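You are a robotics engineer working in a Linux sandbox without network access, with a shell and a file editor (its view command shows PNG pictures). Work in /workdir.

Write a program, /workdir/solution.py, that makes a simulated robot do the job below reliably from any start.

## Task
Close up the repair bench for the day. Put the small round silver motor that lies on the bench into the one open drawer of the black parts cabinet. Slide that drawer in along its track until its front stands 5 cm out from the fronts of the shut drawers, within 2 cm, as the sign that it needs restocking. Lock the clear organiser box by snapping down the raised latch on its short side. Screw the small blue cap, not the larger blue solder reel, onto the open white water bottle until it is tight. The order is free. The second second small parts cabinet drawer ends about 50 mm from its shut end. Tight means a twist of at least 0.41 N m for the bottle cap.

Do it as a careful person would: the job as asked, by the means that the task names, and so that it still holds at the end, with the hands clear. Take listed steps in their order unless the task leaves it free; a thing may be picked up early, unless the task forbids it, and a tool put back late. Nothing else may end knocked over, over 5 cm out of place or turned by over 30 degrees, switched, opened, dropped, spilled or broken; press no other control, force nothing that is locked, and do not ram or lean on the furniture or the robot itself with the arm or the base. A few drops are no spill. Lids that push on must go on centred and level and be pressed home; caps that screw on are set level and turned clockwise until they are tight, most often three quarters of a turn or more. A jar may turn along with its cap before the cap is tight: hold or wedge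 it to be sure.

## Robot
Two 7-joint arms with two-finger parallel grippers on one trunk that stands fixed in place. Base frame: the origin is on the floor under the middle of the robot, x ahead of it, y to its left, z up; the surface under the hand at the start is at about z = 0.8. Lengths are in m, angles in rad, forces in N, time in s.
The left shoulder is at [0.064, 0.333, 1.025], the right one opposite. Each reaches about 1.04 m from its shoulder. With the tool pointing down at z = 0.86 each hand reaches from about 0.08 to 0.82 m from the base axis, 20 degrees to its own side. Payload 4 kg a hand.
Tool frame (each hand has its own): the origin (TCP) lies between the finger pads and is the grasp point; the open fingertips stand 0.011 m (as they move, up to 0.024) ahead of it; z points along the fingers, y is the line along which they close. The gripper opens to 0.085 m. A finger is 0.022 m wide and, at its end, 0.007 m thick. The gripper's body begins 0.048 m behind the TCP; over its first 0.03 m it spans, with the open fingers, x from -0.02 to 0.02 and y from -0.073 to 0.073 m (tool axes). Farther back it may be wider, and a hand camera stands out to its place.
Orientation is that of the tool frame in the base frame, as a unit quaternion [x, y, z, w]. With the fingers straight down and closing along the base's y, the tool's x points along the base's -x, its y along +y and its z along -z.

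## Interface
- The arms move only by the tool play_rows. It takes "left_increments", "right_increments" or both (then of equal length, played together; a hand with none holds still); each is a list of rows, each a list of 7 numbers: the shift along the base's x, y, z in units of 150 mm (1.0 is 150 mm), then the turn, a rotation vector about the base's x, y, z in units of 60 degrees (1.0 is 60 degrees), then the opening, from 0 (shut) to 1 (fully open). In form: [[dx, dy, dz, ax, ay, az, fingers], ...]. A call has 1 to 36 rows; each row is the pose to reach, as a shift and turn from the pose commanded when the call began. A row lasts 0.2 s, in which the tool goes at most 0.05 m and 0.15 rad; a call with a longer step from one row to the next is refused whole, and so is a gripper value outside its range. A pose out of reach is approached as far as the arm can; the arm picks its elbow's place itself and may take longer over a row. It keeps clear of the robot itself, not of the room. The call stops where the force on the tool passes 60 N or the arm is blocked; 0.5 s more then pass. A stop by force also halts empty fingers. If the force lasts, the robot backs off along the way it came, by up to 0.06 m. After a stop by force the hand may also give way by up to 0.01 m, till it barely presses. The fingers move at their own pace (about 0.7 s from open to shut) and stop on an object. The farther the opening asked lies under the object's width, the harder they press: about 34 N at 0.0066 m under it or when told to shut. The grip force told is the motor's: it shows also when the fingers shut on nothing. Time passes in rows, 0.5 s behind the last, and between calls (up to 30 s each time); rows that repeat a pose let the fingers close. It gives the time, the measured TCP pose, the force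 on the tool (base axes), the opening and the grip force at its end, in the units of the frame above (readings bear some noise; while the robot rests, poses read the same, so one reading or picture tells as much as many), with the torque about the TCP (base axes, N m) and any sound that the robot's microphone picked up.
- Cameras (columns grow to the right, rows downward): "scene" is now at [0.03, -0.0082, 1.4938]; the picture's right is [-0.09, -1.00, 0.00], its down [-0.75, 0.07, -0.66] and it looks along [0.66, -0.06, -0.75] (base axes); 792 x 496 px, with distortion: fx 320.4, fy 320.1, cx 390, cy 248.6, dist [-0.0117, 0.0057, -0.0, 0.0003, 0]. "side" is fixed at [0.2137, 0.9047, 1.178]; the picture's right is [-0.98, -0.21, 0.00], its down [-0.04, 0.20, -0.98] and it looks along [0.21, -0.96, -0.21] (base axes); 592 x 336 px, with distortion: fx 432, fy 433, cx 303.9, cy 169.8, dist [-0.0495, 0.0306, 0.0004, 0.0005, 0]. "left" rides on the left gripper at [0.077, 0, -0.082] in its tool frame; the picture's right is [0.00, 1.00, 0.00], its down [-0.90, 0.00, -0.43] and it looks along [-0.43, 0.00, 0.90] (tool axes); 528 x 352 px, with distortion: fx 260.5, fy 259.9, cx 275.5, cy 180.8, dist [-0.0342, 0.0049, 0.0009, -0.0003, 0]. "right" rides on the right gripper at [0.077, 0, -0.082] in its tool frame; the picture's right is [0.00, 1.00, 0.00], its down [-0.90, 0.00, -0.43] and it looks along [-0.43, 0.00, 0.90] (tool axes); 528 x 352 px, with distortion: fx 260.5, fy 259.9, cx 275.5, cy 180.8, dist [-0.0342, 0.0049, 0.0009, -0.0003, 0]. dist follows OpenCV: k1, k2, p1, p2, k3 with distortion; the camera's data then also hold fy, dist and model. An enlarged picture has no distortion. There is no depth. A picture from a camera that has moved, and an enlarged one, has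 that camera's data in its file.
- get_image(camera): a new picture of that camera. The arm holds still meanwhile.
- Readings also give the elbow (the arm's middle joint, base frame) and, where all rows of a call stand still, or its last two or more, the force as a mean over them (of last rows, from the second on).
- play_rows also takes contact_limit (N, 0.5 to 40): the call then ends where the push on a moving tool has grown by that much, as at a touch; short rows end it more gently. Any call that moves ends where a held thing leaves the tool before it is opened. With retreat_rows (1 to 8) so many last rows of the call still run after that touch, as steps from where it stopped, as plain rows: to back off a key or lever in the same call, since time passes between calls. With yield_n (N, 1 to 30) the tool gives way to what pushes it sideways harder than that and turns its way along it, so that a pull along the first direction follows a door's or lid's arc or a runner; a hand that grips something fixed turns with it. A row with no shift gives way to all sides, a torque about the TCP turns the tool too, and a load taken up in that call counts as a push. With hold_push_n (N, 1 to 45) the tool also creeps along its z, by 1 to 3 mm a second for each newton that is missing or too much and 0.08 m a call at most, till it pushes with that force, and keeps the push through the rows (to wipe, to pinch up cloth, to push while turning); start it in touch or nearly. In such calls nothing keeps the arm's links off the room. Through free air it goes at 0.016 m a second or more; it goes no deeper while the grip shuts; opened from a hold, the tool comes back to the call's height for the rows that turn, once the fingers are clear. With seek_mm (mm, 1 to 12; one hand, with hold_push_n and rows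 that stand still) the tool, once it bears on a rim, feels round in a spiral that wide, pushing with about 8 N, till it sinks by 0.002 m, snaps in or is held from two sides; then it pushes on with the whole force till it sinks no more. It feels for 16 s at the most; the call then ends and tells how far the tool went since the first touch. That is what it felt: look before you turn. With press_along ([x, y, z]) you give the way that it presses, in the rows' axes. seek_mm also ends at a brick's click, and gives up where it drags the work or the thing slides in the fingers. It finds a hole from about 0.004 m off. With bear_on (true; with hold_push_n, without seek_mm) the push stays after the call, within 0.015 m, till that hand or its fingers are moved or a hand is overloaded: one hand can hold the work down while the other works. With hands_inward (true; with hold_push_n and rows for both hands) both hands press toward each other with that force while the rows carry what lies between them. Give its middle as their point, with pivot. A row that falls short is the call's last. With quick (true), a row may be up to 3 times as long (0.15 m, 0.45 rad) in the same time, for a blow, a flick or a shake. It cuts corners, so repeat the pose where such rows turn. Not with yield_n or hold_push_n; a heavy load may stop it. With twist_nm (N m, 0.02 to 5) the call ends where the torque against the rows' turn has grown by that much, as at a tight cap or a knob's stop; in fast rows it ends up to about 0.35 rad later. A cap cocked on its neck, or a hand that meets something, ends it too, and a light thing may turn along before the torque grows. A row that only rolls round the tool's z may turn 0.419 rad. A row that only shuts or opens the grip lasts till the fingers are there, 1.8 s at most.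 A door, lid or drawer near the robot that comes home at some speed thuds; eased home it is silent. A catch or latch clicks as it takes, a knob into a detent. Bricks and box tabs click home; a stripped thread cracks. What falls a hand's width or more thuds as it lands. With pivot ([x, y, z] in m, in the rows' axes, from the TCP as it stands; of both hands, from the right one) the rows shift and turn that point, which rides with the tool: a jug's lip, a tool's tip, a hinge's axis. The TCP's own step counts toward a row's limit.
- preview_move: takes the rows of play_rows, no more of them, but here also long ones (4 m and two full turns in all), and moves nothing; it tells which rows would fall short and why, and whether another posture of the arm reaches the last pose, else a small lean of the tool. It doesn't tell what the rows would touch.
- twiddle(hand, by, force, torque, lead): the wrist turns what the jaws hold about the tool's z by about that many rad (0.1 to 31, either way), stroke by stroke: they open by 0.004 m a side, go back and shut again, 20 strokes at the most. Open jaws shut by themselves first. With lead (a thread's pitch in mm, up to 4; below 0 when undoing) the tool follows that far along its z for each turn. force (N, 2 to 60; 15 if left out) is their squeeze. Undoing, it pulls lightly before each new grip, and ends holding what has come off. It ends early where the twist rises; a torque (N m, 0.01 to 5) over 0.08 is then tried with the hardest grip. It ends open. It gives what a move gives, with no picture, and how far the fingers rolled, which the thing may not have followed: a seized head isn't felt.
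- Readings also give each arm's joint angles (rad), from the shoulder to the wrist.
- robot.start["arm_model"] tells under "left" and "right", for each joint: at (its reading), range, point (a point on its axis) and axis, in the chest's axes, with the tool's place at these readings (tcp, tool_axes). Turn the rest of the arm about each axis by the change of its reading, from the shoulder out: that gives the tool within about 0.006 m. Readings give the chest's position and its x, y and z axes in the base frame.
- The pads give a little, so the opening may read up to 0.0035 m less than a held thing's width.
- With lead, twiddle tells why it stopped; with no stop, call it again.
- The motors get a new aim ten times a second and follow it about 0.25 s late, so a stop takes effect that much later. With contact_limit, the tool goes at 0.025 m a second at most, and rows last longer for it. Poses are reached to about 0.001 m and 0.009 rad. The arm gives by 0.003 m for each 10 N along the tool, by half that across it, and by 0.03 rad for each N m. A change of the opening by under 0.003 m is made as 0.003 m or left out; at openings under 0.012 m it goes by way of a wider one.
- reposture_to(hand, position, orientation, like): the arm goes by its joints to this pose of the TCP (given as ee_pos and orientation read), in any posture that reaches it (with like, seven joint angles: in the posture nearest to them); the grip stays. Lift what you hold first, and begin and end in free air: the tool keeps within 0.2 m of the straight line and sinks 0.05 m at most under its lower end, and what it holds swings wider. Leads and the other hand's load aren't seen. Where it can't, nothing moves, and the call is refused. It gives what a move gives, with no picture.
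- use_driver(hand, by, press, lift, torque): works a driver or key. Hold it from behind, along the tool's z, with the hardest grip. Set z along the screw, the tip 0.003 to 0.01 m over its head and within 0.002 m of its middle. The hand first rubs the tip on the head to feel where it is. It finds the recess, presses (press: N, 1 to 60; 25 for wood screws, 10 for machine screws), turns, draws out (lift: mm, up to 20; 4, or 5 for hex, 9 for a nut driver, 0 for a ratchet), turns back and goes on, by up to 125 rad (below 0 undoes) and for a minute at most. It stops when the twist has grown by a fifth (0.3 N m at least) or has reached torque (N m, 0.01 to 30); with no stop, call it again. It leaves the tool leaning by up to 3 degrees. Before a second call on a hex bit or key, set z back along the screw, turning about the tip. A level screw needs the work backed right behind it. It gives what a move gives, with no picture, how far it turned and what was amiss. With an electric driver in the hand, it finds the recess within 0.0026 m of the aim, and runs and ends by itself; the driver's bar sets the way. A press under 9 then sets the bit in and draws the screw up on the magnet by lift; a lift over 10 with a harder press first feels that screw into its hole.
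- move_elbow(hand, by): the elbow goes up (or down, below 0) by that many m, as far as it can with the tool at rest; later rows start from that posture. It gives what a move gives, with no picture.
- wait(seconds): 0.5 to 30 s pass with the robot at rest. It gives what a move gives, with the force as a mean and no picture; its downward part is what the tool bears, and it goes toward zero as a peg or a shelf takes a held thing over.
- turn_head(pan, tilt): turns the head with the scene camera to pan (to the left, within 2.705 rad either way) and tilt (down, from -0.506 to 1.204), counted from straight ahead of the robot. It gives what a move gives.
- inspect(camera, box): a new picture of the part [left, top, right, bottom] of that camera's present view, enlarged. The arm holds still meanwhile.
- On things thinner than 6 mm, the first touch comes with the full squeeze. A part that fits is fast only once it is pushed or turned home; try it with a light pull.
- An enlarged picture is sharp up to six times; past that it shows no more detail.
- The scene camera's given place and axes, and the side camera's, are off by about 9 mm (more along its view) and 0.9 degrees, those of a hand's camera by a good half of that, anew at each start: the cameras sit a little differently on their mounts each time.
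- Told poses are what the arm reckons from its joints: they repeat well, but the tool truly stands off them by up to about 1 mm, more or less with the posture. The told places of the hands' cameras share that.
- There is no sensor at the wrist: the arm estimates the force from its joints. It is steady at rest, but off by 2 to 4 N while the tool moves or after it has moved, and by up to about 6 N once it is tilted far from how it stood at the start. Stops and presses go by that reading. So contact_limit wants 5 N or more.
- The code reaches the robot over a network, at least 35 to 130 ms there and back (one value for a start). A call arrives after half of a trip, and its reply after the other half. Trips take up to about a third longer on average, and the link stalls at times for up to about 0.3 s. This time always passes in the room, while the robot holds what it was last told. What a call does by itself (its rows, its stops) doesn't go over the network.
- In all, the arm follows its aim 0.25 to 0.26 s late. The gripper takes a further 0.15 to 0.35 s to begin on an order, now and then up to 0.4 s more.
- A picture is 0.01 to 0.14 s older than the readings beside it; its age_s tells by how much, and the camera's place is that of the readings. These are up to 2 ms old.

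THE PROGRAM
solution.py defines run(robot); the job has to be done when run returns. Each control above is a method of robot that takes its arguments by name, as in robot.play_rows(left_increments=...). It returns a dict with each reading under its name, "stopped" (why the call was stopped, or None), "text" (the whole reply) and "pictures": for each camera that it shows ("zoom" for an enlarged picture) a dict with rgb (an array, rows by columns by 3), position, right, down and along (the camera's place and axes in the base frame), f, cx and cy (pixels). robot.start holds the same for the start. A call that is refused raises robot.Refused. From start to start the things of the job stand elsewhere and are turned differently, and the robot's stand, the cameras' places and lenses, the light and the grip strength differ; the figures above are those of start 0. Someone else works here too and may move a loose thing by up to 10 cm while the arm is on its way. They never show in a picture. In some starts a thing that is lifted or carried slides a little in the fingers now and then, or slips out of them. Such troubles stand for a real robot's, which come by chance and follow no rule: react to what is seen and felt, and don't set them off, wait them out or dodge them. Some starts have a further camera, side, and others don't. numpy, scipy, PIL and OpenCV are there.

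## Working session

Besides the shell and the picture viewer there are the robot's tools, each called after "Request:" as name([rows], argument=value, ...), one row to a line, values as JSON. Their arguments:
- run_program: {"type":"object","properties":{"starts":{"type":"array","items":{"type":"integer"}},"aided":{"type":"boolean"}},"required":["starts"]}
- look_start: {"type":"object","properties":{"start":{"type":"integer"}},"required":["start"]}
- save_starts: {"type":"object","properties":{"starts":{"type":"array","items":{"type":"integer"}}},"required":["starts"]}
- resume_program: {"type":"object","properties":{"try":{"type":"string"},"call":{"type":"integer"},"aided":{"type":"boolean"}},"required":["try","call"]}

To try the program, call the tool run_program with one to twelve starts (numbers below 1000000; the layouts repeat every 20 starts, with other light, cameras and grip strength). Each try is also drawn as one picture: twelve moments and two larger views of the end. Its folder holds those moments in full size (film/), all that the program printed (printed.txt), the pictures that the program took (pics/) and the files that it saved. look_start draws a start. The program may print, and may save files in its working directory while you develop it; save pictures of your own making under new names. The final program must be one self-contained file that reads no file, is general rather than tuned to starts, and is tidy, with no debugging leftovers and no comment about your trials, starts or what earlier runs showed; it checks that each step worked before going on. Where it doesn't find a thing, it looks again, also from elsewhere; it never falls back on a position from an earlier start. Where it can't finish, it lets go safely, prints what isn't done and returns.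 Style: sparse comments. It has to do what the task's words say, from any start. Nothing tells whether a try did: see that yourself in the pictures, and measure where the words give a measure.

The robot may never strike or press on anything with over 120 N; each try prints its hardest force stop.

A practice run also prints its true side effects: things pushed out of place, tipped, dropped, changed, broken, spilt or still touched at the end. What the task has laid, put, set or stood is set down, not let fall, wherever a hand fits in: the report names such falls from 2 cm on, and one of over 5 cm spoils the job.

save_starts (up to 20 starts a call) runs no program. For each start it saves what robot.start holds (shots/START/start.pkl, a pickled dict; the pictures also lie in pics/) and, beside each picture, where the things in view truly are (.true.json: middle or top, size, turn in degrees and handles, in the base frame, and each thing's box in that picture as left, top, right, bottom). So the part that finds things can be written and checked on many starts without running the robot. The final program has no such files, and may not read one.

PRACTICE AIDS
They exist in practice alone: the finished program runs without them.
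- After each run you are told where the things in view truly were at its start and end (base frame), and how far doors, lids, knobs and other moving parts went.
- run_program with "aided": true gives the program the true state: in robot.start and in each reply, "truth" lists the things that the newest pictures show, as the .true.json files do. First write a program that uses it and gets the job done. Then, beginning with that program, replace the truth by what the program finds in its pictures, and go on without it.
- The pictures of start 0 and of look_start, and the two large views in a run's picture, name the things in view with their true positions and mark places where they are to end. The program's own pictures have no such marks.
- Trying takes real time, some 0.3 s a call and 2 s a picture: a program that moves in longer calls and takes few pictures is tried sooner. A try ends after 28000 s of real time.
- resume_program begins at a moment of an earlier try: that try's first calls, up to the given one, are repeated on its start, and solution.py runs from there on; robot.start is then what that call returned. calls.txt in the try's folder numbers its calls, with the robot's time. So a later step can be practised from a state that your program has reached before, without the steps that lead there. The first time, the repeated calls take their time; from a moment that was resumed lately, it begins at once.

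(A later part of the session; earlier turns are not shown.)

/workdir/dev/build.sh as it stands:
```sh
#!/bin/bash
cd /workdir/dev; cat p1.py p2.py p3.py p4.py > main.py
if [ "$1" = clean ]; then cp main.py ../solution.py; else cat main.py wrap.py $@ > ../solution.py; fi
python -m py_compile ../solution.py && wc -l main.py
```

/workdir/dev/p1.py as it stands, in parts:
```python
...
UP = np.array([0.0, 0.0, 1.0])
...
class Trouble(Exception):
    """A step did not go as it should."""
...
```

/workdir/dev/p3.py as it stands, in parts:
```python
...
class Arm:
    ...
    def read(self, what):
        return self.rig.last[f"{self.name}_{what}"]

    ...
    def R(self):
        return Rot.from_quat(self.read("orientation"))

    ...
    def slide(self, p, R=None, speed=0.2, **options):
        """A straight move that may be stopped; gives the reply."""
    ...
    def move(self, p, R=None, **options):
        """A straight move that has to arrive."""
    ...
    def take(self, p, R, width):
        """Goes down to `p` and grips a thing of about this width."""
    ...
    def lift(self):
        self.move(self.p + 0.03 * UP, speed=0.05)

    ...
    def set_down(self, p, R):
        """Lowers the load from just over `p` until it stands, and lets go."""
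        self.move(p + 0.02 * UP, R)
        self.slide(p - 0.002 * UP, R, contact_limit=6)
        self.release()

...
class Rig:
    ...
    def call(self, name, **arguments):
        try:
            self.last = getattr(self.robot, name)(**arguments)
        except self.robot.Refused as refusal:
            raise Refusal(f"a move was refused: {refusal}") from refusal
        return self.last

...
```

```bash
cd /workdir/dev; cat p3.py wrap.py x_rec.py
```

```text
# ---------------------------------------------------------------- moving

class Arm:
    def __init__(self, rig, name):
        self.rig, self.name, self.side = rig, name, 1 if name == "left" else -1
        model, chest = rig.last["arm_model"][name], np.array(rig.last["chest position"])
        self.at, self.range = np.array(model["at"]), np.array(model["range"])
        self.points, self.axes = np.array(model["point"]) + chest, np.array(model["axis"])
        self.tcp, self.tool = np.array(model["tcp"]) + chest, np.array(model["tool_axes"]).T
        self.shoulder = self.points[1]
        self.opening = OPEN
        self.taken_at = None  # the pose in which the hand took what it carries

    def read(self, what):
        return self.rig.last[f"{self.name}_{what}"]

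    @property
    def p(self):
        return np.array(self.read("ee_pos"))

    @property
    def R(self):
        return Rot.from_quat(self.read("orientation"))

    @property
    def width(self):
        return self.read("gripper_width")

    def outward(self, p):
        return bearing(p - self.shoulder)

    def forward(self, q):
        R, t, points, axes = np.eye(3), np.zeros(3), [], []
        turns = Rot.from_rotvec(self.axes * (q - self.at)[:, None]).as_matrix()
        for turn, point, axis in zip(turns, self.points, self.axes):
            points.append(R @ point + t)
            axes.append(R @ axis)
            t, R = t + R @ (point - turn @ point), R @ turn
        return R @ self.tcp + t, R @ self.tool, np.array(points), np.array(axes)

    def posture(self, p, R):
        """Joint angles with the elbow up for this pose, and how far they keep from their limits."""
        q = np.array([-self.side * self.outward(p - R.apply([0, 0, 0.31])), 0.5, 0, 1.4, 0, 1.2, 0])
        free = [0, 1, 3, 4, 5, 6]
        for _ in range(60):
            tcp, tool, points, axes = self.forward(q)
            error = np.r_[p - tcp, 0.3 * (R * Rot.from_matrix(tool).inv()).as_rotvec()]
            if np.linalg.norm(error) < 1e-3:
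                if q[5] < 0:
                    q[4:] = q[4] + np.pi, -q[5], q[6] + np.pi
                q = (q + np.pi) % (2 * np.pi) - np.pi
                return q, min(*(q - self.range[:, 0]), *(self.range[:, 1] - q), q[3] - 0.2)
            J = np.c_[np.cross(axes, tcp - points), 0.3 * axes].T[:, free]
            step = np.linalg.solve(J.T @ J + 1e-4 * np.eye(6), J.T @ error)
            q[free] += step * min(1, 0.4 / np.abs(step).max())
        return q, -1

    def aloft(self, p, R):
        """The place in free air over `p`, drawn in if it would be out of reach."""
        high = self.rig.above(p)
        places = (high - back * heading(self.outward(p)) for back in (0, 0.02, 0.04, 0.06))
        return next((place for place in places if self.posture(place, R)[1] > 0.2), high)

    def ease(self, p, R):
        """The least room in the joints on the way down to this pose."""
        return min(self.posture(p, R)[1], self.posture(self.aloft(p, R), R)[1])

    def easiest(self, poses):
        """The first of the poses that leaves the joints ample room, or else the one that leaves most."""
        return max(poses, key=lambda pose: min(self.ease(*pose), 0.5))

    def play(self, steps, **options):
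        """Steps are (shift, turn) from the present pose."""
        rows = [floats([*shift / 0.15, *turn / (np.pi / 3), min(1, self.opening / OPEN)]) for shift, turn in steps]
        return self.rig.call("play_rows", **{f"{self.name}_increments": rows}, **options)

    def grip(self, opening):
        self.opening = opening
        self.play(STILL)

    def slide(self, p, R=None, speed=0.2, **options):
        """A straight move that may be stopped; gives the reply."""
        R = self.R if R is None else R
        while True:
            shift, turn = p - self.p, (R * self.R.inv()).as_rotvec()
            n = int(max(np.linalg.norm(shift) / (0.2 * speed), np.linalg.norm(turn) / 0.14)) + 1
            steps = [(shift * i / n, turn * i / n) for i in range(1, min(n, 35) + 1)]
            reply = self.play(steps + steps[-1:], **options)
            if n <= 35 or reply["stopped"] or np.linalg.norm(p - self.p) > np.linalg.norm(shift):
                return reply

    def move(self, p, R=None, **options):
        """A straight move that has to arrive."""
        R = self.R if R is None else R
        for _ in range(3):
            stopped = self.slide(p, R, **options)["stopped"]
            if np.linalg.norm(p - self.p) < (0.004 if stopped else 0.002) and (R * self.R.inv()).magnitude() < 0.05:
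                return
            if stopped:
                break
        raise Trouble(f"the {self.name} hand was stopped on its way")

    def settle(self, p, R):
        """Moves until the hand stands right at `p`."""
        for _ in range(4):
            self.move(p, R, speed=0.1)
            if apart(p, self.p) < 0.0003:
                return

    def roll(self, angle, **options):
        """Turns clockwise as seen from above, by 3.6 rad at most."""
        n = int(abs(angle) / 0.1) + 1
        return self.play([(np.zeros(3), -UP * angle * i / n) for i in range(1, min(n, 36) + 1)], **options)

    def twist(self):
        """The torque against a clockwise turn, at rest."""
        return self.rig.call("wait", seconds=0.5)[f"{self.name}_wrist_torque"][2]

    def rise(self):
        """Up into free air; a hand that leans too far for that straightens on the way."""
        if self.p[2] < self.rig.bench + FREE_AIR - 0.02:
            R = self.R
            if self.posture(self.aloft(self.p, R), R)[1] < 0:
                self.move(self.p + 0.04 * UP)
                R = attitude(bearing(R.apply([0, 1, 0])) + np.pi / 2)
            self.move(self.aloft(self.p, R), R)

    def travel(self, p, R):
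        """To a pose by way of the free air above the bench."""
        if self.ease(p, R) < 0.05:
            raise Trouble(f"a place is out of the {self.name} arm's reach")
        self.rise()
        high = self.aloft(p, R)
        if np.linalg.norm(high - self.p) > 0.003 or (R * self.R.inv()).magnitude() > 0.02:
            try:
                self.reposture(high, R)
            except Refusal:
                self.move(high)
                self.reposture(high, R)
        self.move(p, R)

    def reposture(self, p, R):
        pose = dict(position=floats(p), orientation=floats(R.as_quat()), like=floats(self.posture(p, R)[0]))
        if self.rig.call("reposture_to", hand=self.name, **pose)["stopped"]:
            raise Trouble(f"the {self.name} hand was stopped, or lost what it carried")

    def park(self):
        self.travel(np.array([0.36, 0.58 * self.side, self.rig.bench + FREE_AIR]), attitude(0.7 * self.side))

    def take(self, p, R, width):
        """Goes down to `p` and grips a thing of about this width."""
        self.grip(width + 0.016)
        self.move(p + 0.03 * UP, R)
        self.slide(p, R, contact_limit=10)
        if self.p[2] > p[2] + 0.008:
            raise Trouble(f"the {self.name} fingers came down on something")
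        self.grip(0)
        self.taken_at = self.p, self.R
        self.check_load(width)

    def lift(self):
        self.move(self.p + 0.03 * UP, speed=0.05)

    def is_held_down(self):
        """Takes the push off, and tries a light pull."""
        self.slide(self.p + 0.002 * UP)
        return bool(self.slide(self.p + 0.01 * UP, contact_limit=6)["stopped"])

    def check_load(self, width):
        if abs(self.width - width) > 0.004:
            raise Trouble(f"the {self.name} hand does not hold what it should")

    def release(self, margin=0.016):
        self.grip(self.width + margin)
        self.taken_at = None

    def set_down(self, p, R):
        """Lowers the load from just over `p` until it stands, and lets go."""
        self.move(p + 0.02 * UP, R)
        self.slide(p - 0.002 * UP, R, contact_limit=6)
        self.release()

    def let_go(self):
        """Puts back what the hand carries, and leaves it open in free air."""
        if self.taken_at is not None and self.width > 0.004:
            p, R = self.taken_at
            if apart(p, self.p) > 0.01:
                self.travel(p + 0.02 * UP, R)
            self.set_down(p, R)
        elif self.opening == 0 and self.width > 0.004:
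            self.release()
        self.taken_at = None
        self.rise()
        if self.opening < OPEN:
            self.grip(OPEN)


class Rig:
    """The robot, and what it has seen of the bench."""

    def __init__(self, robot):
        self.robot, self.last = robot, robot.start
        self.left, self.right = Arm(self, "left"), Arm(self, "right")
        self.mounts = {camera: np.zeros(6) for camera in ("left", "right", "scene")}
        self.bench = 0.8
        self.overview = self.bottle = self.drawer = self.empty_drawer = None
        self.latch_clicked = self.cap_started = False

    def call(self, name, **arguments):
        try:
            self.last = getattr(self.robot, name)(**arguments)
        except self.robot.Refused as refusal:
            raise Refusal(f"a move was refused: {refusal}") from refusal
        return self.last

    def above(self, p):
        return at_height(p, max(p[2], self.bench + FREE_AIR))

    def shift_camera(self, arm, shift):
        """Corrects the place of a hand's camera by a shift in the base frame."""
        self.mounts[arm.name][:3] += View(self.picture(arm.name), np.zeros(6)).R.T @ shift

    def picture(self, camera):
        return self.robot.get_image(camera=camera)["pictures"][camera]

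    def enlarged(self, camera, corner, span):
        box = [int(v) for v in (*corner, *(corner + span))]
        return View(self.robot.inspect(camera=camera, box=box)["pictures"]["zoom"], self.mounts[camera])

    def look(self, arm, at, half):
        """The hand camera's whole picture, and an enlargement that reaches `half` to each side of `at`."""
        whole = View(self.picture(arm.name), self.mounts[arm.name])
        share = 2 * half * whole.K[0, 0] / np.linalg.norm(at - whole.pos) / whole.size[1]
        span = whole.size * np.clip(share, 1 / 6, 0.9)
        return [whole, self.enlarged(arm.name, np.clip(whole.project(at) - span / 2, 0, whole.size - span), span)]

    def circle(self, arm, guess, side):
        return fit_circle(self.look(arm, guess, 0.035)[1], guess, side)

    def scan(self, camera, n):
        """The whole picture and its n by n enlarged parts."""
        whole = View(self.picture(camera), self.mounts[camera])
        span = whole.size * 1.1 / n
        corners = itertools.product(*[np.linspace(0, room, n) for room in whole.size - span])
        return [whole] + [self.enlarged(camera, np.array(corner), span) for corner in corners]

    def overhead(self, arm, p):
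        """Looks down on a place from high up, as steeply as the arm allows."""
        lean = np.clip(1.5 * (apart(p, arm.shoulder) - 0.1), 0, 0.44)
        arm.travel(*camera_pose(at_height(p, self.bench + 0.05), attitude(arm.outward(p), lean), 0.45))

    def surveys(self, arm):
        """Views of the bench: the head's last ones, new ones, and then the hand's from several places."""
        if self.overview is not None:
            yield self.overview
        self.left.park()
        self.right.park()
        self.call("turn_head", pan=0.0, tilt=0.85)
        self.overview = self.scan("scene", 3)
        yield self.overview
        for x, y in ((0.4, 0.0), (0.35, 0.3), (0.55, 0.25), (0.55, -0.05), (0.35, -0.2)):
            self.overhead(arm, np.array([x, y * arm.side, 0]))
            yield self.scan(arm.name, 2)

    def spot(self, thing, views, near, half, step=None, skip=(), strictness=1.0):
        found = thing.see(Plan(views, at_height(near, self.bench + thing.level), half, step or thing.step, skip))
        return found if found.score > strictness * thing.enough else None

    def guesses(self, arm, thing):
        """Places where a thing may be, from one survey after another."""
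        tried = []
        for survey in self.surveys(arm):
            for _ in range(2):
                guess = self.spot(thing, survey, (0.5, 0), (0.42, 0.75), skip=tried[-4:], strictness=0.6)
                if guess is not None:
                    tried.append(guess.at)
                    yield guess.at

    def locate(self, arm, thing, half=0.15, known=None):
        """Finds a thing and confirms it from above; gives the find and the views of it."""
        for guess in itertools.chain([] if known is None else [known], self.guesses(arm, thing)):
            try:
                self.overhead(arm, guess)
            except Trouble:
                continue
            views = self.look(arm, at_height(guess, self.bench + thing.level), min(half, 0.17))
            self.note_bottle(views, guess)
            found = self.spot(thing, views, guess, half)
            if found is not None:
                return found, views
        raise Trouble(f"the {thing.name} was not found")

    def note_bottle(self, views, near):
        found = self.spot(NECK, views, near, 0.25)
        if found is not None:
            self.bottle = found.at

    def clearance(self, p, R, width):
        """The gap between the hand and the bottle."""
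        if self.bottle is None:
            return np.inf
        middles, radii = hand_balls(p, R, width)
        lows = middles[:, 2] - radii / 2 - self.bench
        bottle = np.interp(lows, [SHOULDER_Z, RING_Z, RIM_Z + 0.02, RIM_Z + 0.1], [BOTTLE_R, RING_R, RING_R, -0.1])
        return np.min(np.linalg.norm((middles - self.bottle)[:, :2], axis=1) - radii - bottle)

    def roomiest(self, arm, poses, width):
        """The first of the poses that is in reach and well clear of the bottle, or else the clearest."""
        gaps = [min(self.clearance(p, R, width), 0.012) for p, R in poses]
        for margin, i in itertools.product((0.15, 0.06), np.argsort(np.negative(gaps), kind="stable")):
            if gaps[i] > 0.003 and arm.ease(*poses[i]) > margin:
                return poses[i]
        raise Trouble(f"there is no room for the {arm.name} hand")

    def clear_place(self, arm, leaving):
        """The most open place on a strip before the robot, not counting the thing at `leaving`."""
        middle = np.array([0.355, -0.11, self.bench])
        self.overhead(arm, middle)
        plan = Plan(self.look(arm, middle, 0.2), middle, 0.2, 0.002)
        bare = (cv2.blur(plan.bare * plan.allowed, (5, 5)) > 0.4) | (plan.distances(leaving) < 0.04)
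        room = cv2.distanceTransform(bare.astype(np.uint8), cv2.DIST_L2, 5) * plan.step
        room = np.minimum(room, (plan.distances(self.bottle) - 0.08) / 2) * plan.mask(block(-0.02, 0.02, 0.08), 0)
        return plan.grid[np.unravel_index(room.argmax(), room.shape)]

    def grasp_pose(self, middle, R, width):
        """The pose that has `middle` between the pads and the fingertips just off the bench."""
        edges = np.linspace(-FINGER_W / 2, FINGER_W / 2, 23)
        pad = R.apply([(x, 0, tip_reach(width) - back) for x in edges for back in np.arange(0, 0.035, 0.0005)])
        z = self.bench + 0.003 - pad[:, 2].min()
        touching = pad[np.abs(z + pad[:, 2] - middle[2]) < 0.002]
        return at_height(middle - touching.mean(axis=0), z), R

    def best_grasp(self, arm, middle, yaws, width, views):
        """As upright a grasp as there is room for, with the fingers coming down on bare bench."""
        plan = Plan(views, middle, 0.04, 0.001)
        fingers = without(block(-0.013, 0.013, width / 2 + 0.017), block(-1, 1, width / 2 + 0.003))
        clutter = {yaw: max(0, 0.85 - plan.bare[plan.mask(fingers, yaw)].mean()) for yaw in yaws}
        choices = sorted(itertools.product(LEANS, yaws), key=lambda c: abs(c[0]) + 3 * clutter[c[1]])
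        return self.roomiest(arm, [self.grasp_pose(middle, attitude(yaw, lean), width) for lean, yaw in choices], width + 0.016)



# ======== development logging
import traceback as _tb
np.set_printoptions(precision=4, suppress=True, linewidth=200)
_T = {}
_log = open('log.txt', 'w')
_print = print
def print(*a):
    _print(*a, file=_log, flush=True)
    if str(a[0]).startswith(('Not done', 'TROUBLE')): _print(*a)
def _note(r):
    for t in r.get("truth") or []: _T[t["name"]] = t
    return r
_call = Rig.call
_n = [0]
def _lcall(self, name, **kw):
    r = _call(self, name, **kw); _n[0] += 1
    h = kw.get("hand") or ("right" if "right_increments" in kw else "left")
    opts = {k: v for k, v in kw.items() if k in ("contact_limit", "hold_push_n", "twist_nm", "seek_mm")}
    if opts or r["stopped"] or r.get("heard") or name == "wait" or globals().get("VERBOSE"):
        print(f"   t={r['time']:.0f} {name[:5]} {h[0]} {opts} p={np.array(r[h+'_ee_pos'])} w={r[h+'_gripper_width']} F={r[h+'_wrist_force']} Tz={r[h+'_wrist_torque'][2]} q7={r[h+'_joint angles'][6]}", r.get("heard") or "", (r["stopped"] or "")[:90])
    return r
Rig.call = _lcall
def _wrap(owner, name, show):
    f = owner[name] if isinstance(owner, dict) else getattr(owner, name)
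    def g(*a, **k):
        r = f(*a, **k); s = show(r, a, k)
        if s: print("  ", name, s)
        return r
    g.__name__ = name
    owner.__setitem__(name, g) if isinstance(owner, dict) else setattr(owner, name, g)
_G = globals()
_enl = Rig.enlarged
_k = [0]
def _look(self, arm, at, half, _f=Rig.look):
    r = _f(self, arm, at, half); print("   look", arm.name, _tb.extract_stack()[-2].name, "t=%.1f" % self.last["time"]); return r
Rig.look = _look
_match = Plan.match
_last = [None]
def _lmatch(self, *a, **k):
    _last[0] = _match(self, *a, **k); return _last[0]
Plan.match = _lmatch
_better = better
def better(*f):
    _last[0] = _better(*f); return _last[0]
_wrap(Rig, "spot", lambda r, a, k: f"{a[1].name} {_last[0].score:.2f} {_last[0].at} yaw {_last[0].yaw and round(_last[0].yaw, 2)}" + ("" if r else " NO"))
_wrap(Rig, "clear_place", lambda r, a, k: f"{r}")
_wrap(_G, "cap_in_hand", lambda r, a, k: f"{r*1000} moved {(r-a[1])*1000}")
_wrap(_G, "is_upright", lambda r, a, k: f"{r}")
_wrap(_G, "turn_cap", lambda r, a, k: f"twist {r:.2f}")
_wrap(_G, "motor_in_drawer", lambda r, a, k: f"{r} {_last[0].score:.2f}")
_wrap(_G, "see_latch", lambda r, a, k: f"{_last[0].score:.2f} {_last[0].at}")
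_wrap(_G, "fit_circle", lambda r, a, k: f"{r} guess {a[1]}")
_wrap(_G, "see_cabinet", lambda r, a, k: f"{r}")
_wrap(_G, "see_drawer", lambda r, a, k: f"{r}")
_wrap(_G, "calibrate", lambda r, a, k: f"{r[0]} {r[1]:.4f}")
_wrap(Rig, "roomiest", lambda r, a, k: f"{r[0]} z {r[1].apply(UP)} x {r[1].apply([1,0,0])} gap {a[0].clearance(*r, a[3]):.3f}")
_attempt = attempt
def attempt(rig, step, what):
    def logged(rig):
        print("STEP", step.__name__, "t=%.0f" % rig.last["time"])
        try: return step(rig)
        except Exception as t:
            print("TROUBLE", t, [f"{f.name}:{f.lineno}" for f in _tb.extract_tb(t.__traceback__)][1:]); raise
    logged.__name__ = step.__name__
    return _attempt(rig, logged, what)
def run(robot):
    rig = Rig(robot)
    get_ready(rig); rig.right.park()
    cap, views = rig.locate(rig.left, CAP)
    place = carry_cap(rig, *cap_grasp(rig, cap, views)); rig.left.park()
    for _ in range(1 if rig.bottle[1] > 0.1 else 2):
        tip_cap(rig, rig.locate(rig.right, CAP, known=place)[0])
    attempt(rig, cap_bottle, "cap")
```

```bash
cd /workdir/dev; cat p4.py
```

```text
# ---------------------------------------------------------------- the steps

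def get_ready(rig):
    """Calibrates both hand cameras and finds the bottle, which the hands have to keep clear of."""
    heights = []
    for arm, other in ((rig.left, rig.right), (rig.right, rig.left)):
        other.park()
        pictures = [rig.robot.start["pictures"][arm.name]]
        for x, y, yaw, lean, toward in CALIBRATION_VIEWS:
            R = attitude(yaw * arm.side, lean, toward * arm.side)
            distance = (FREE_AIR + R.apply(CAMERA_AT)[2]) / -R.apply(CAMERA_ALONG)[2]
            arm.travel(*camera_pose(np.array([x, y * arm.side, rig.bench]), R, distance))
            pictures.append(rig.picture(arm.name))
        rig.mounts[arm.name], height = calibrate(pictures)
        heights.append(height)
    rig.bench = np.mean(heights)
    rig.bottle = rig.locate(rig.left, NECK)[0].at


def find_latch(rig):
    """The raised latch on one of the box's short sides, or None if looks from over both show none."""
    arm = rig.left
    lid, views = rig.locate(arm, BOX, 0.29)
    ends = [(lid.at + heading(yaw) * (LID_L + 0.003), yaw) for yaw in (lid.yaw, lid.yaw + np.pi)]
    latches = [see_latch(views, *end) for end in ends]
    for hinge, yaw in ends:
        if not any(latches):
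            rig.overhead(arm, hinge)
            latches.append(see_latch(rig.look(arm, hinge, 0.07), hinge, yaw))
    return better(*filter(None, latches)) if any(latches) else None


def press_latch(rig, latch):
    """Presses the flap's tip down with the shut fingers until it clicks."""
    arm, out = rig.left, heading(latch.yaw)
    attitudes = [attitude(latch.yaw + np.pi + turn, lean, latch.yaw + np.pi / 2)
                 for lean in (0, 0.3, -0.3) for turn in (0, 0.3, -0.3, 0.6, -0.6)]
    p, R = rig.roomiest(arm, [(latch.at + 0.023 * out, R) for R in attitudes], 0)
    arm.grip(0)
    arm.travel(p + 0.07 * UP, R)
    latch = see_latch(rig.look(arm, latch.at, 0.06), latch.at, latch.yaw)
    if latch is None:
        raise Trouble("the box is no longer where it was")
    for further in (0, 0.001, 0.002, 0.003):
        p = latch.at + (0.023 - further) * out
        arm.move(p + 0.04 * UP, R)
        reply = arm.slide(p - 3 * further * UP, R, contact_limit=15)
        rig.latch_clicked = "click" in str(reply.get("heard"))
        on_lid = arm.p[2] > p[2] + 0.02
        arm.move(p + 0.04 * UP, R)
        if rig.latch_clicked or on_lid:
            break
    arm.let_go()


def lock_box(rig):
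    rig.right.park()
    latch = find_latch(rig)
    if latch is not None:
        press_latch(rig, latch)
        latch = find_latch(rig)
    if latch is not None or not rig.latch_clicked:
        raise Trouble("the latch was not seen and heard to snap down")


def find_drawer(rig):
    """Measures the open drawer from several places before the cabinet."""
    arm = rig.right
    rig.left.park()

    def measure(target, facing):
        views = []
        for turn, height in CABINET_VIEWS:
            p = at_height(target - 0.28 * heading(facing + turn), rig.bench + height)
            arm.travel(p, attitude(facing + 0.6 * turn, 1.05))
            views.append(rig.look(arm, target, 0.15)[1])
            drawer = see_drawer(views)
            if drawer is not None:
                return drawer
        return None

    drawer, surveys = rig.drawer, rig.surveys(arm)
    if drawer is not None:
        drawer = measure(drawer.label + drawer.inward * drawer.out / 2, bearing(drawer.inward))
    while drawer is None:
        survey = next(surveys, None)
        if survey is None:
            raise Trouble("the open drawer was not found")
        cabinet = see_cabinet(survey)
        if cabinet is not None:
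            drawer = measure(cabinet, arm.outward(cabinet))
    rig.drawer = drawer
    return drawer


def pick_motor(rig):
    """Gives the height of the grasp over the bench."""
    arm, width = rig.right, 2 * MOTOR_R
    motor, views = rig.locate(arm, MOTOR)
    p, R = rig.best_grasp(arm, motor.at, [motor.yaw, motor.yaw + np.pi], width, views)
    arm.travel(p + 0.07 * UP, R)
    near = rig.spot(MOTOR, rig.look(arm, motor.at, 0.04), motor.at, 0.045, step=0.0005)
    if near is None or apart(near.at, motor.at) > 0.012:
        raise Trouble("the motor is no longer where it was")
    if np.cos(near.yaw - motor.yaw) > 0.9:
        R = spin(near.yaw - motor.yaw) * R
    arm.take(*rig.grasp_pose(near.at, R, width), width)
    arm.lift()
    return arm.taken_at[0][2] - rig.bench


def motor_in_drawer(rig, place, R):
    """Whether something has appeared in the drawer since the first look into it."""
    arm = rig.right
    arm.travel(arm.aloft(place, R), R)
    plan = Plan(rig.look(arm, place, 0.07), place + MOTOR_R * UP, 0.065, 0.0005)
    if rig.empty_drawer is None:
        rig.empty_drawer = plan.light
    change = ramp(np.abs(plan.light - rig.empty_drawer), 0.1, 0.3)
    return plan.match([(change, ring(0, MOTOR_R), 1)], 0.011).score > 0.25


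def store_motor(rig):
    arm = rig.right
    drawer = rig.drawer or find_drawer(rig)
    R = attitude(bearing(drawer.inward), 0.44)
    place = drawer.label + 0.052 * drawer.inward - FLOOR_UNDER_LABEL * UP
    if motor_in_drawer(rig, place, R):
        return
    grasp_height = pick_motor(rig)
    arm.travel(place + 0.1 * UP, R)
    arm.check_load(2 * MOTOR_R)
    arm.slide(place + (grasp_height + 0.002) * UP, R, contact_limit=6)
    if arm.p[2] > place[2] + grasp_height + 0.02:
        raise Trouble("the hand was stopped above the drawer")
    arm.check_load(2 * MOTOR_R)
    arm.release(0.006)
    arm.move(place + 0.1 * UP, R, speed=0.05)
    arm.let_go()
    if not motor_in_drawer(rig, place, R):
        raise Trouble("the motor is not seen in the drawer")


def set_drawer(rig):
    """Pushes the drawer in by its label, and measures it again."""
    arm = rig.right
    drawer = find_drawer(rig)
    excess = drawer.out - DRAWER_OUT
    if excess > 0.008:
        R = attitude(bearing(drawer.inward), 0.6)
        touch = drawer.label + 0.003 * UP - R.apply([FINGER_W / 2, 0, tip_reach(0)])
        before = touch - 0.025 * drawer.inward
        arm.grip(0)
        arm.travel(before, R)
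        arm.slide(touch + excess * drawer.inward, R, contact_limit=25)
        arm.move(before, R)
        arm.let_go()
        drawer = find_drawer(rig)
    if abs(drawer.out - DRAWER_OUT) > 0.014:
        raise Trouble(f"the drawer stands {drawer.out * 100:.1f} cm out")


def cap_grasp(rig, cap, views):
    """The cap's middle, and the left hand's pose to take it across its width."""
    arm = rig.left
    if cap.yaw is None:
        middle, yaws = cap.at, arm.outward(cap.at) + np.array(sorted(np.arange(-2.4, 2.5, 0.2), key=lambda a: abs(a - 1)))
    else:
        middle, yaws = at_height(cap.at, rig.bench + CAP_R), [cap.yaw, cap.yaw + np.pi]
    return middle, *rig.best_grasp(arm, middle, yaws, 2 * CAP_R, views)


def carry_cap(rig, middle, p, R):
    """Moves the cap to an open place, which it gives."""
    arm, width = rig.left, 2 * CAP_R
    place = at_height(rig.clear_place(arm, middle), middle[2])
    turns = [spin(yaw - camera_yaw(R)) for yaw in (TIPPING_YAW - np.pi, TIPPING_YAW)]
    end, end_R = rig.roomiest(arm, [(place + turn.apply(p - middle), turn * R) for turn in turns], width + 0.016)
    arm.travel(p + 0.05 * UP, R)
    arm.take(p, R, width)
    end[2] = arm.p[2]
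    arm.lift()
    arm.travel(end + 0.05 * UP, end_R)
    arm.set_down(end, end_R)
    arm.let_go()
    return place


def tip_cap(rig, cap):
    """Tips the cap over by a quarter, with half a turn of the hand about an axis that leans by 45 degrees."""
    arm, width = rig.right, 2 * CAP_R
    yaw = TIPPING_YAW if cap.yaw is None else cap.yaw + np.pi * (np.cos(cap.yaw - TIPPING_YAW) < 0)
    on_side = at_height(cap.at, rig.bench + CAP_R)
    p, R = rig.grasp_pose(cap.at, attitude(yaw, 0.95), width)
    half = Rot.from_rotvec(np.pi / 2 * (heading(yaw) - UP) / np.sqrt(2))
    start, end = (p, R), (on_side + (half * half).apply(p - cap.at), half * half * R)
    arm.travel(cap.at + 0.1 * UP, attitude(yaw))
    if cap.yaw is not None:
        # Turned round first, so that a second tipping goes on where the first one left off.
        start, end = end, start
        arm.take(*rig.grasp_pose(on_side, attitude(yaw), width), width)
        arm.lift()
        arm.roll(np.pi)
        arm.set_down(arm.taken_at[0], arm.R)
        arm.lift()
    arm.move(start[0] + 0.06 * UP, start[1])
    arm.take(*start, width)
    arm.lift()
    arm.move(cap.at + 0.07 * UP, half * R)
    arm.move(end[0] + 0.04 * UP, end[1])
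    arm.set_down(*end)
    arm.lift()
    arm.let_go()


def right_cap(rig, place):
    """Tips the cap at this open place until it stands on its open end."""
    rig.left.park()
    for _ in range(3):
        cap, views = rig.locate(rig.right, CAP, known=place)
        if is_upright(cap, views) or apart(cap.at, place) > 0.04:
            break
        tip_cap(rig, cap)
    rig.right.park()


def ready_cap(rig):
    """Sees to it that the cap stands upright where it can be taken from straight above; gives that grasp."""
    place = None
    for _ in range(3):
        cap, views = rig.locate(rig.left, CAP, known=place)
        middle, p, R = cap_grasp(rig, cap, views)
        upright = is_upright(cap, views)
        if upright and R.apply(UP)[2] < -0.999:
            return middle, p, R
        place = carry_cap(rig, middle, p, R)
        if not upright:
            right_cap(rig, place)
    raise Trouble("the cap could not be stood upright")


def cap_in_hand(rig, held):
    """Where the cap's middle is seen in the tool's frame, if it is about at `held`."""
    arm = rig.left
    guess = arm.p + arm.R.apply(held)
    middle, tilt = fit_held_cap(rig.look(arm, guess, 0.035)[1], guess, arm.R.apply([0, 1, 0]))
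    if abs(tilt) > 0.12 or np.linalg.norm(middle - guess) > 0.01:
        raise Trouble("the cap sits badly in the fingers")
    return arm.R.inv().apply(middle - arm.p)


def pick_cap(rig):
    """Gives the cap's middle in the tool's frame: as it was taken, and as the camera then saw it."""
    arm, width = rig.left, 2 * CAP_R
    middle, p, R = ready_cap(rig)
    arm.travel(p + (HOVER - 0.01) * UP, R)
    middle = at_height(rig.circle(arm, at_height(middle, rig.bench + CAP_EDGE_Z), 1), middle[2])
    arm.take(*rig.grasp_pose(middle, R, width), width)
    held = arm.R.inv().apply(middle - arm.p) * [1, 0, 1]
    seen = cap_in_hand(rig, held)
    arm.lift()
    return held, seen


def wound_back(arm, p):
    """Fingers down over `p`, with the wrist at the start of its clockwise range."""
    return attitude(arm.outward(p) + 2.6)


def centre_on_neck(rig):
    """Measures the neck from opposite sides, which also shows what is left of the camera's error."""
    arm = rig.left
    neck, seen = rig.locate(arm, NECK, known=rig.bottle)[0].at, []
    for turn in (np.pi, 0):
        arm.travel(neck + HOVER * UP, spin(-turn) * wound_back(arm, neck))
        seen.append(rig.circle(arm, neck, -1))
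    error = (seen[0] - seen[1]) / 2
    if np.linalg.norm(error) > 0.0035:
        raise Trouble("the bottle moved while it was measured")
    rig.shift_camera(arm, error)
    rig.bottle = seen[1] + error


def start_cap(rig):
    """Sets the cap on the neck and runs it on a little."""
    arm = rig.left
    rig.right.park()
    centre_on_neck(rig)
    held, seen = pick_cap(rig)
    R = wound_back(arm, rig.bottle)
    arm.travel(rig.bottle + HOVER * UP, R)
    arm.check_load(2 * CAP_R)
    rig.bottle = rig.circle(arm, rig.bottle, -1)
    held += (cap_in_hand(rig, seen) - seen) * [1, 0, 1]
    on_rim = at_height(rig.bottle, rig.bench + RIM_Z + CAP_H / 2) - R.apply(held)
    seated, missed = on_rim[2] - 0.006, on_rim[2] - 0.017
    arm.settle(on_rim + 0.008 * UP, R)
    arm.slide(on_rim - 0.02 * UP, R, contact_limit=6)
    for reach in (3, 5):
        arm.check_load(2 * CAP_R)
        if arm.p[2] < missed:
            break
        if arm.p[2] > seated:
            arm.play(STILL, hold_push_n=8, seek_mm=reach)
        arm.roll(1.2, hold_push_n=8, pivot=floats(arm.R.apply(held)))
    if not missed < arm.p[2] < seated and not arm.is_held_down():
        raise Trouble("the cap did not go down on the neck")
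    rig.bottle, rig.cap_started = arm.p, True
    arm.release()


def hold_bottle(rig):
    """Takes the bottle by its shoulder with the level right hand, while the left one watches."""
    arm, watcher = rig.right, rig.left
    capped = rig.locate(watcher, CAPPED, known=rig.bottle)[0]
    top = rig.circle(watcher, at_height(capped.at, rig.bench + CAPPED_Z), 1)
    rig.bottle = hold = at_height(top, rig.bench + SHOULDER_Z)
    sides = arm.outward(hold) + np.arange(0.3, 1.35, 0.1)
    R = arm.easiest([(hold, attitude(a - np.pi, np.pi / 2, a)) for a in sides])[1]
    beyond = bearing(R.apply(UP)) + np.array([0, 0.4, -0.4, 0.8, -0.8])
    watcher.travel(*watcher.easiest([(hold + 0.18 * heading(a) + 0.18 * UP, attitude(a)) for a in beyond]))
    arm.travel(hold + 0.23 * UP, R)
    plan = Plan(rig.look(watcher, top, 0.04), top, 0.02, 0.0005)
    if plan.blue[plan.distances(top) < CAP_R].mean() < 0.8:
        raise Trouble("the bottle is no longer where it was")
    arm.move(hold + 0.13 * UP, R, speed=0.12)
    arm.slide(hold, R, contact_limit=10)
    if arm.p[2] > hold[2] + 0.008:
        raise Trouble("the right hand was stopped above the bottle's shoulder")
    arm.grip(0)
    if arm.width < 0.07:
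        raise Trouble("the right hand did not get hold of the bottle")


def turn_cap(rig, top):
    """One stroke of the left wrist; gives the twist that the cap held at its end."""
    arm = rig.left
    R = wound_back(arm, top)
    arm.grip(2 * CAP_R + 0.016)
    arm.move(top + 0.03 * UP, R)
    arm.move(top + 0.009 * UP, R, contact_limit=10)
    arm.grip(0)
    arm.check_load(2 * CAP_R)
    slack = arm.twist()
    if any(arm.roll(2.2, twist_nm=0.35, hold_push_n=5)["stopped"] for _ in range(2)):
        for _ in range(10):
            if arm.twist() - slack > TWIST:
                break
            arm.roll(0.06)
    held = arm.twist()
    arm.release()
    return held - arm.twist()


def cap_bottle(rig):
    arm = rig.left
    if not rig.cap_started:
        start_cap(rig)
    hold_bottle(rig)
    top = at_height(rig.bottle, rig.bench + CAPPED_Z)
    for _ in range(4):
        arm.travel(top + HOVER * UP, wound_back(arm, top))
        top = rig.circle(arm, top, 1)
        if turn_cap(rig, top) > TIGHT:
            return
    raise Trouble("the cap did not come tight")


def clear_hands(rig):
    """Lets go of everything and moves both hands aside; gives whether that worked."""
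    for _ in range(3):
        try:
            for arm in (rig.left, rig.right):
                arm.let_go()
                arm.park()
            return True
        except Trouble:
            continue
    return False


def attempt(rig, step, what):
    """Runs a step, afresh after each trouble; gives whether it is done."""
    for _ in range(TRIES):
        try:
            step(rig)
            return True
        except (Trouble, ValueError, IndexError, cv2.error) as trouble:
            reason = trouble
        finally:
            clear_hands(rig)
    print(f"Not done: {what} ({reason}).")
    return False


def run(robot):
    rig = Rig(robot)
    if attempt(rig, get_ready, "any part of the job"):
        attempt(rig, lock_box, "locking the organiser box")
        attempt(rig, store_motor, "putting the motor into the drawer")
        attempt(rig, set_drawer, "setting the drawer 5 cm out")
        attempt(rig, cap_bottle, "screwing the cap on tight")
    if not clear_hands(rig):
        print("Not done: moving the hands clear.")
```

```bash
cd /workdir/dev; cp p3.py old/p3_c.py; cp p4.py old/p4_c.py
python - <<'E'
import re
s=open('p4.py').read()
s=s.replace('''    arm = rig.left
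    guess = arm.p + arm.R.apply(held)
''','''    arm = rig.left
    rig.call("wait", seconds=0.5)
    guess = arm.p + arm.R.apply(held)
''')
s=s.replace('''    arm.take(*start, width)
    arm.lift()
    arm.move(cap.at + 0.07 * UP, half * R)
    arm.move(end[0] + 0.04 * UP, end[1])
    arm.set_down(*end)
''','''    arm.take(*start, width)
    arm.move(start[0] + 0.02 * UP, speed=0.05)
    arm.move(cap.at + 0.042 * UP, half * R)
    arm.move(end[0] + 0.02 * UP, end[1])
    arm.set_down(*end)
''')
open('p4.py','w').write(s)
s=open('p3.py').read()
s=s.replace('''        self.move(p + 0.02 * UP, R)
        self.slide(p - 0.002 * UP, R, contact_limit=6)
''','''        self.move(p + 0.02 * UP, R)
        if self.width < 0.004:
            raise Trouble(f"the {self.name} hand has lost its load")
        self.slide(p - 0.002 * UP, R, contact_limit=6)
''')
open('p3.py','w').write(s)
E
./build.sh; ls ../runs | tail -5; cat ../runs/023_start62/log.txt | cut -c1-230 | head -80
```

```text
1188 main.py
022_start61
022_start62
022_start65
023_start62
023_start69
   calibrate [ 0.0043 -0.0027  0.0129  0.0022  0.0019 -0.0036] 0.8002
   calibrate [ 0.0031  0.0024  0.0127 -0.0056  0.0032 -0.0029] 0.8010
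   spot bottle's neck 0.26 [0.4076 0.3216 1.0121] yaw 0.0
   look left locate t=94.5
   spot bottle's neck 0.38 [0.412  0.3356 1.0121] yaw 0.0
   spot bottle's neck 0.35 [0.4124 0.336  1.0121] yaw 0.0
   spot cap 0.90 [ 0.3647 -0.0025  0.8086] yaw None
   look left locate t=103.1
   spot bottle's neck 0.04 [0.4855 0.0391 1.0121] yaw 0.0 NO
   spot cap 1.00 [0.3694 0.01   0.8086] yaw None
   roomiest [0.3694 0.01   0.8269] z [ 0.  0. -1.] x [0.9826 0.1857 0.    ] gap 0.216
   look left clear_place t=108.2
   clear_place [ 0.373  -0.098   0.8006]
   roomiest [ 0.373  -0.098   0.8269] z [ 0.  0. -1.] x [ 0.3702 -0.929   0.    ] gap 0.337
   t=119 play_ l {'contact_limit': 10} p=[0.3698 0.01   0.8267] w=0.0493 F=[0.6, -0.5, 1.2] Tz=0.12 q7=-0.976  
   t=135 play_ l {'contact_limit': 6} p=[ 0.373  -0.0986  0.827 ] w=0.0333 F=[0.6, 0.2, 4.0] Tz=-0.02 q7=0.236  
   look right locate t=151.7
   spot bottle's neck 0.07 [0.489  0.0168 1.0121] yaw 0.0 NO
   spot cap 1.00 [ 0.3725 -0.0998  0.8086] yaw None
   t=165 play_ r {'contact_limit': 10} p=[ 0.3757 -0.1092  0.826 ] w=0.0493 F=[-0.9, -0.4, -2.1] Tz=-0.04 q7=2.475  
   t=175 play_ r {} p=[ 0.379  -0.1155  0.8673] w=0.0 F=[-0.5, -1.3, -1.0] Tz=-0.16 q7=-0.649  stopped in row 13 (right hand): the held thing left the tool; the commanded pose is now th
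   t=177 play_ r {'contact_limit': 6} p=[ 0.3793 -0.1158  0.8418] w=0.0 F=[1.4, -4.3, 7.4] Tz=0.03 q7=-0.595  stopped in row 1 (right hand): the force on the tool changed by as much as was asked; the 
STEP cap_bottle t=184
   look left locate t=193.0
   spot bottle's neck 0.42 [0.412  0.3356 1.0121] yaw 0.0
   spot bottle's neck 0.39 [0.4124 0.336  1.0121] yaw 0.0
   look left circle t=196.5
   fit_circle [0.4128 0.3352 1.0121] guess [0.4124 0.336  1.0121]
   look left circle t=208.4
   fit_circle [0.4124 0.3367 1.0121] guess [0.4124 0.336  1.0121]
   spot cap 0.90 [ 0.3647 -0.0025  0.8086] yaw None
   look left locate t=222.2
   spot bottle's neck 0.02 [ 0.2815 -0.0317  1.0121] yaw 0.0 NO
   spot cap 1.00 [ 0.3759 -0.1096  0.8086] yaw None
   roomiest [ 0.3759 -0.1096  0.8269] z [ 0.  0. -1.] x [0.999  0.0439 0.    ] gap 0.332
   is_upright True
   look left circle t=229.2
   fit_circle [ 0.3763 -0.1107  0.8159] guess [ 0.3759 -0.1096  0.8159]
   t=234 play_ l {'contact_limit': 10} p=[ 0.3768 -0.111   0.8267] w=0.0493 F=[1.9, -0.8, 1.1] Tz=0.11 q7=-0.984  
   look left cap_in_hand t=235.8
   cap_in_hand [ 0.0283  0.5414 19.408 ] moved [0.1789 0.5414 0.7344]
   look left circle t=246.2
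   fit_circle [0.4125 0.3358 1.0121] guess [0.4126 0.3359 1.0121]
   look left cap_in_hand t=246.2
   cap_in_hand [ 0.657  -1.0261 19.7749] moved [ 0.6287 -1.5675  0.3669]
   t=250 play_ l {'contact_limit': 6} p=[0.4133 0.3358 1.0551] w=0.0336 F=[1.3, 0.4, -1.8] Tz=0.01 q7=-2.578  stopped in row 1 (left hand): the force on the tool changed by as much as was asked; the c
   t=268 play_ l {'hold_push_n': 8, 'seek_mm': 3} p=[0.4103 0.3349 1.0464] w=0.0336 F=[3.8, -0.2, 7.4] Tz=-0.08 q7=-2.569  
   t=271 play_ l {'hold_push_n': 8} p=[0.4083 0.3358 1.0455] w=0.0336 F=[-0.1, 1.3, 10.5] Tz=0.02 q7=-1.386  
   t=274 play_ l {'hold_push_n': 8} p=[0.4086 0.3367 1.0449] w=0.0336 F=[0.5, 0.0, 8.1] Tz=-0.1 q7=-0.192  
   look left locate t=280.3
   spot bottle's neck 0.02 [0.299  0.3315 1.0121] yaw 0.0 NO
   spot capped bottle 0.97 [0.4076 0.3387 1.0286] yaw 0.0
   look left circle t=280.3
   fit_circle [0.407  0.3381 1.0326] guess [0.4076 0.3387 1.0326]
   look left hold_bottle t=294.7
   t=303 play_ r {'contact_limit': 10} p=[0.4073 0.3369 0.9684] w=0.0851 F=[-0.1, 0.5, -0.7] Tz=-0.37 q7=-0.272  
   look left circle t=309.4
   fit_circle [0.4065 0.3384 1.0326] guess [0.407  0.3381 1.0326]
   t=314 play_ l {'contact_limit': 10} p=[0.4068 0.3388 1.0414] w=0.0496 F=[2.2, 0.2, 0.2] Tz=-0.02 q7=-2.573  
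   t=316 wait l {} p=[0.4068 0.3388 1.0415] w=0.0333 F=[1.8, 0.9, 0.9] Tz=0.0 q7=-2.573  
   t=321 play_ l {'twist_nm': 0.35, 'hold_push_n': 5} p=[0.4072 0.3388 1.0399] w=0.0333 F=[2.0, 0.3, 5.5] Tz=0.29 q7=-0.417  
   t=322 play_ l {'twist_nm': 0.35, 'hold_push_n': 5} p=[0.4056 0.3389 1.0397] w=0.0333 F=[0.2, 1.4, -0.8] Tz=-0.42 q7=-0.19  stopped in row 4 (left hand): the torque grew by the amount asked; the commanded pose is n
   t=324 wait l {} p=[0.4062 0.3385 1.0397] w=0.0333 F=[0.6, 0.8, -1.3] Tz=-0.41 q7=-0.194  
   t=325 wait l {} p=[0.407  0.3385 1.0396] w=0.0333 F=[0.6, -0.8, -1.7] Tz=0.22 q7=-0.164  
   t=327 wait l {} p=[0.4071 0.3387 1.0395] w=0.0333 F=[1.7, -2.0, -0.9] Tz=0.6 q7=-0.105  
   t=329 wait l {} p=[0.407  0.3386 1.0395] w=0.0333 F=[1.5, -1.0, -1.2] Tz=0.59 q7=-0.049  
   t=331 wait l {} p=[0.4072 0.3384 1.0394] w=0.0333 F=[1.4, -2.2, -1.9] Tz=0.65 q7=0.014  
   t=332 wait l {} p=[0.4072 0.3385 1.0394] w=0.0333 F=[1.5, -2.0, -1.8] Tz=0.61 q7=0.014  
   t=335 wait l {} p=[0.4068 0.3385 1.0395] w=0.0493 F=[0.3, 0.5, -1.7] Tz=-0.1 q7=0.031  
   turn_cap twist 0.71
```

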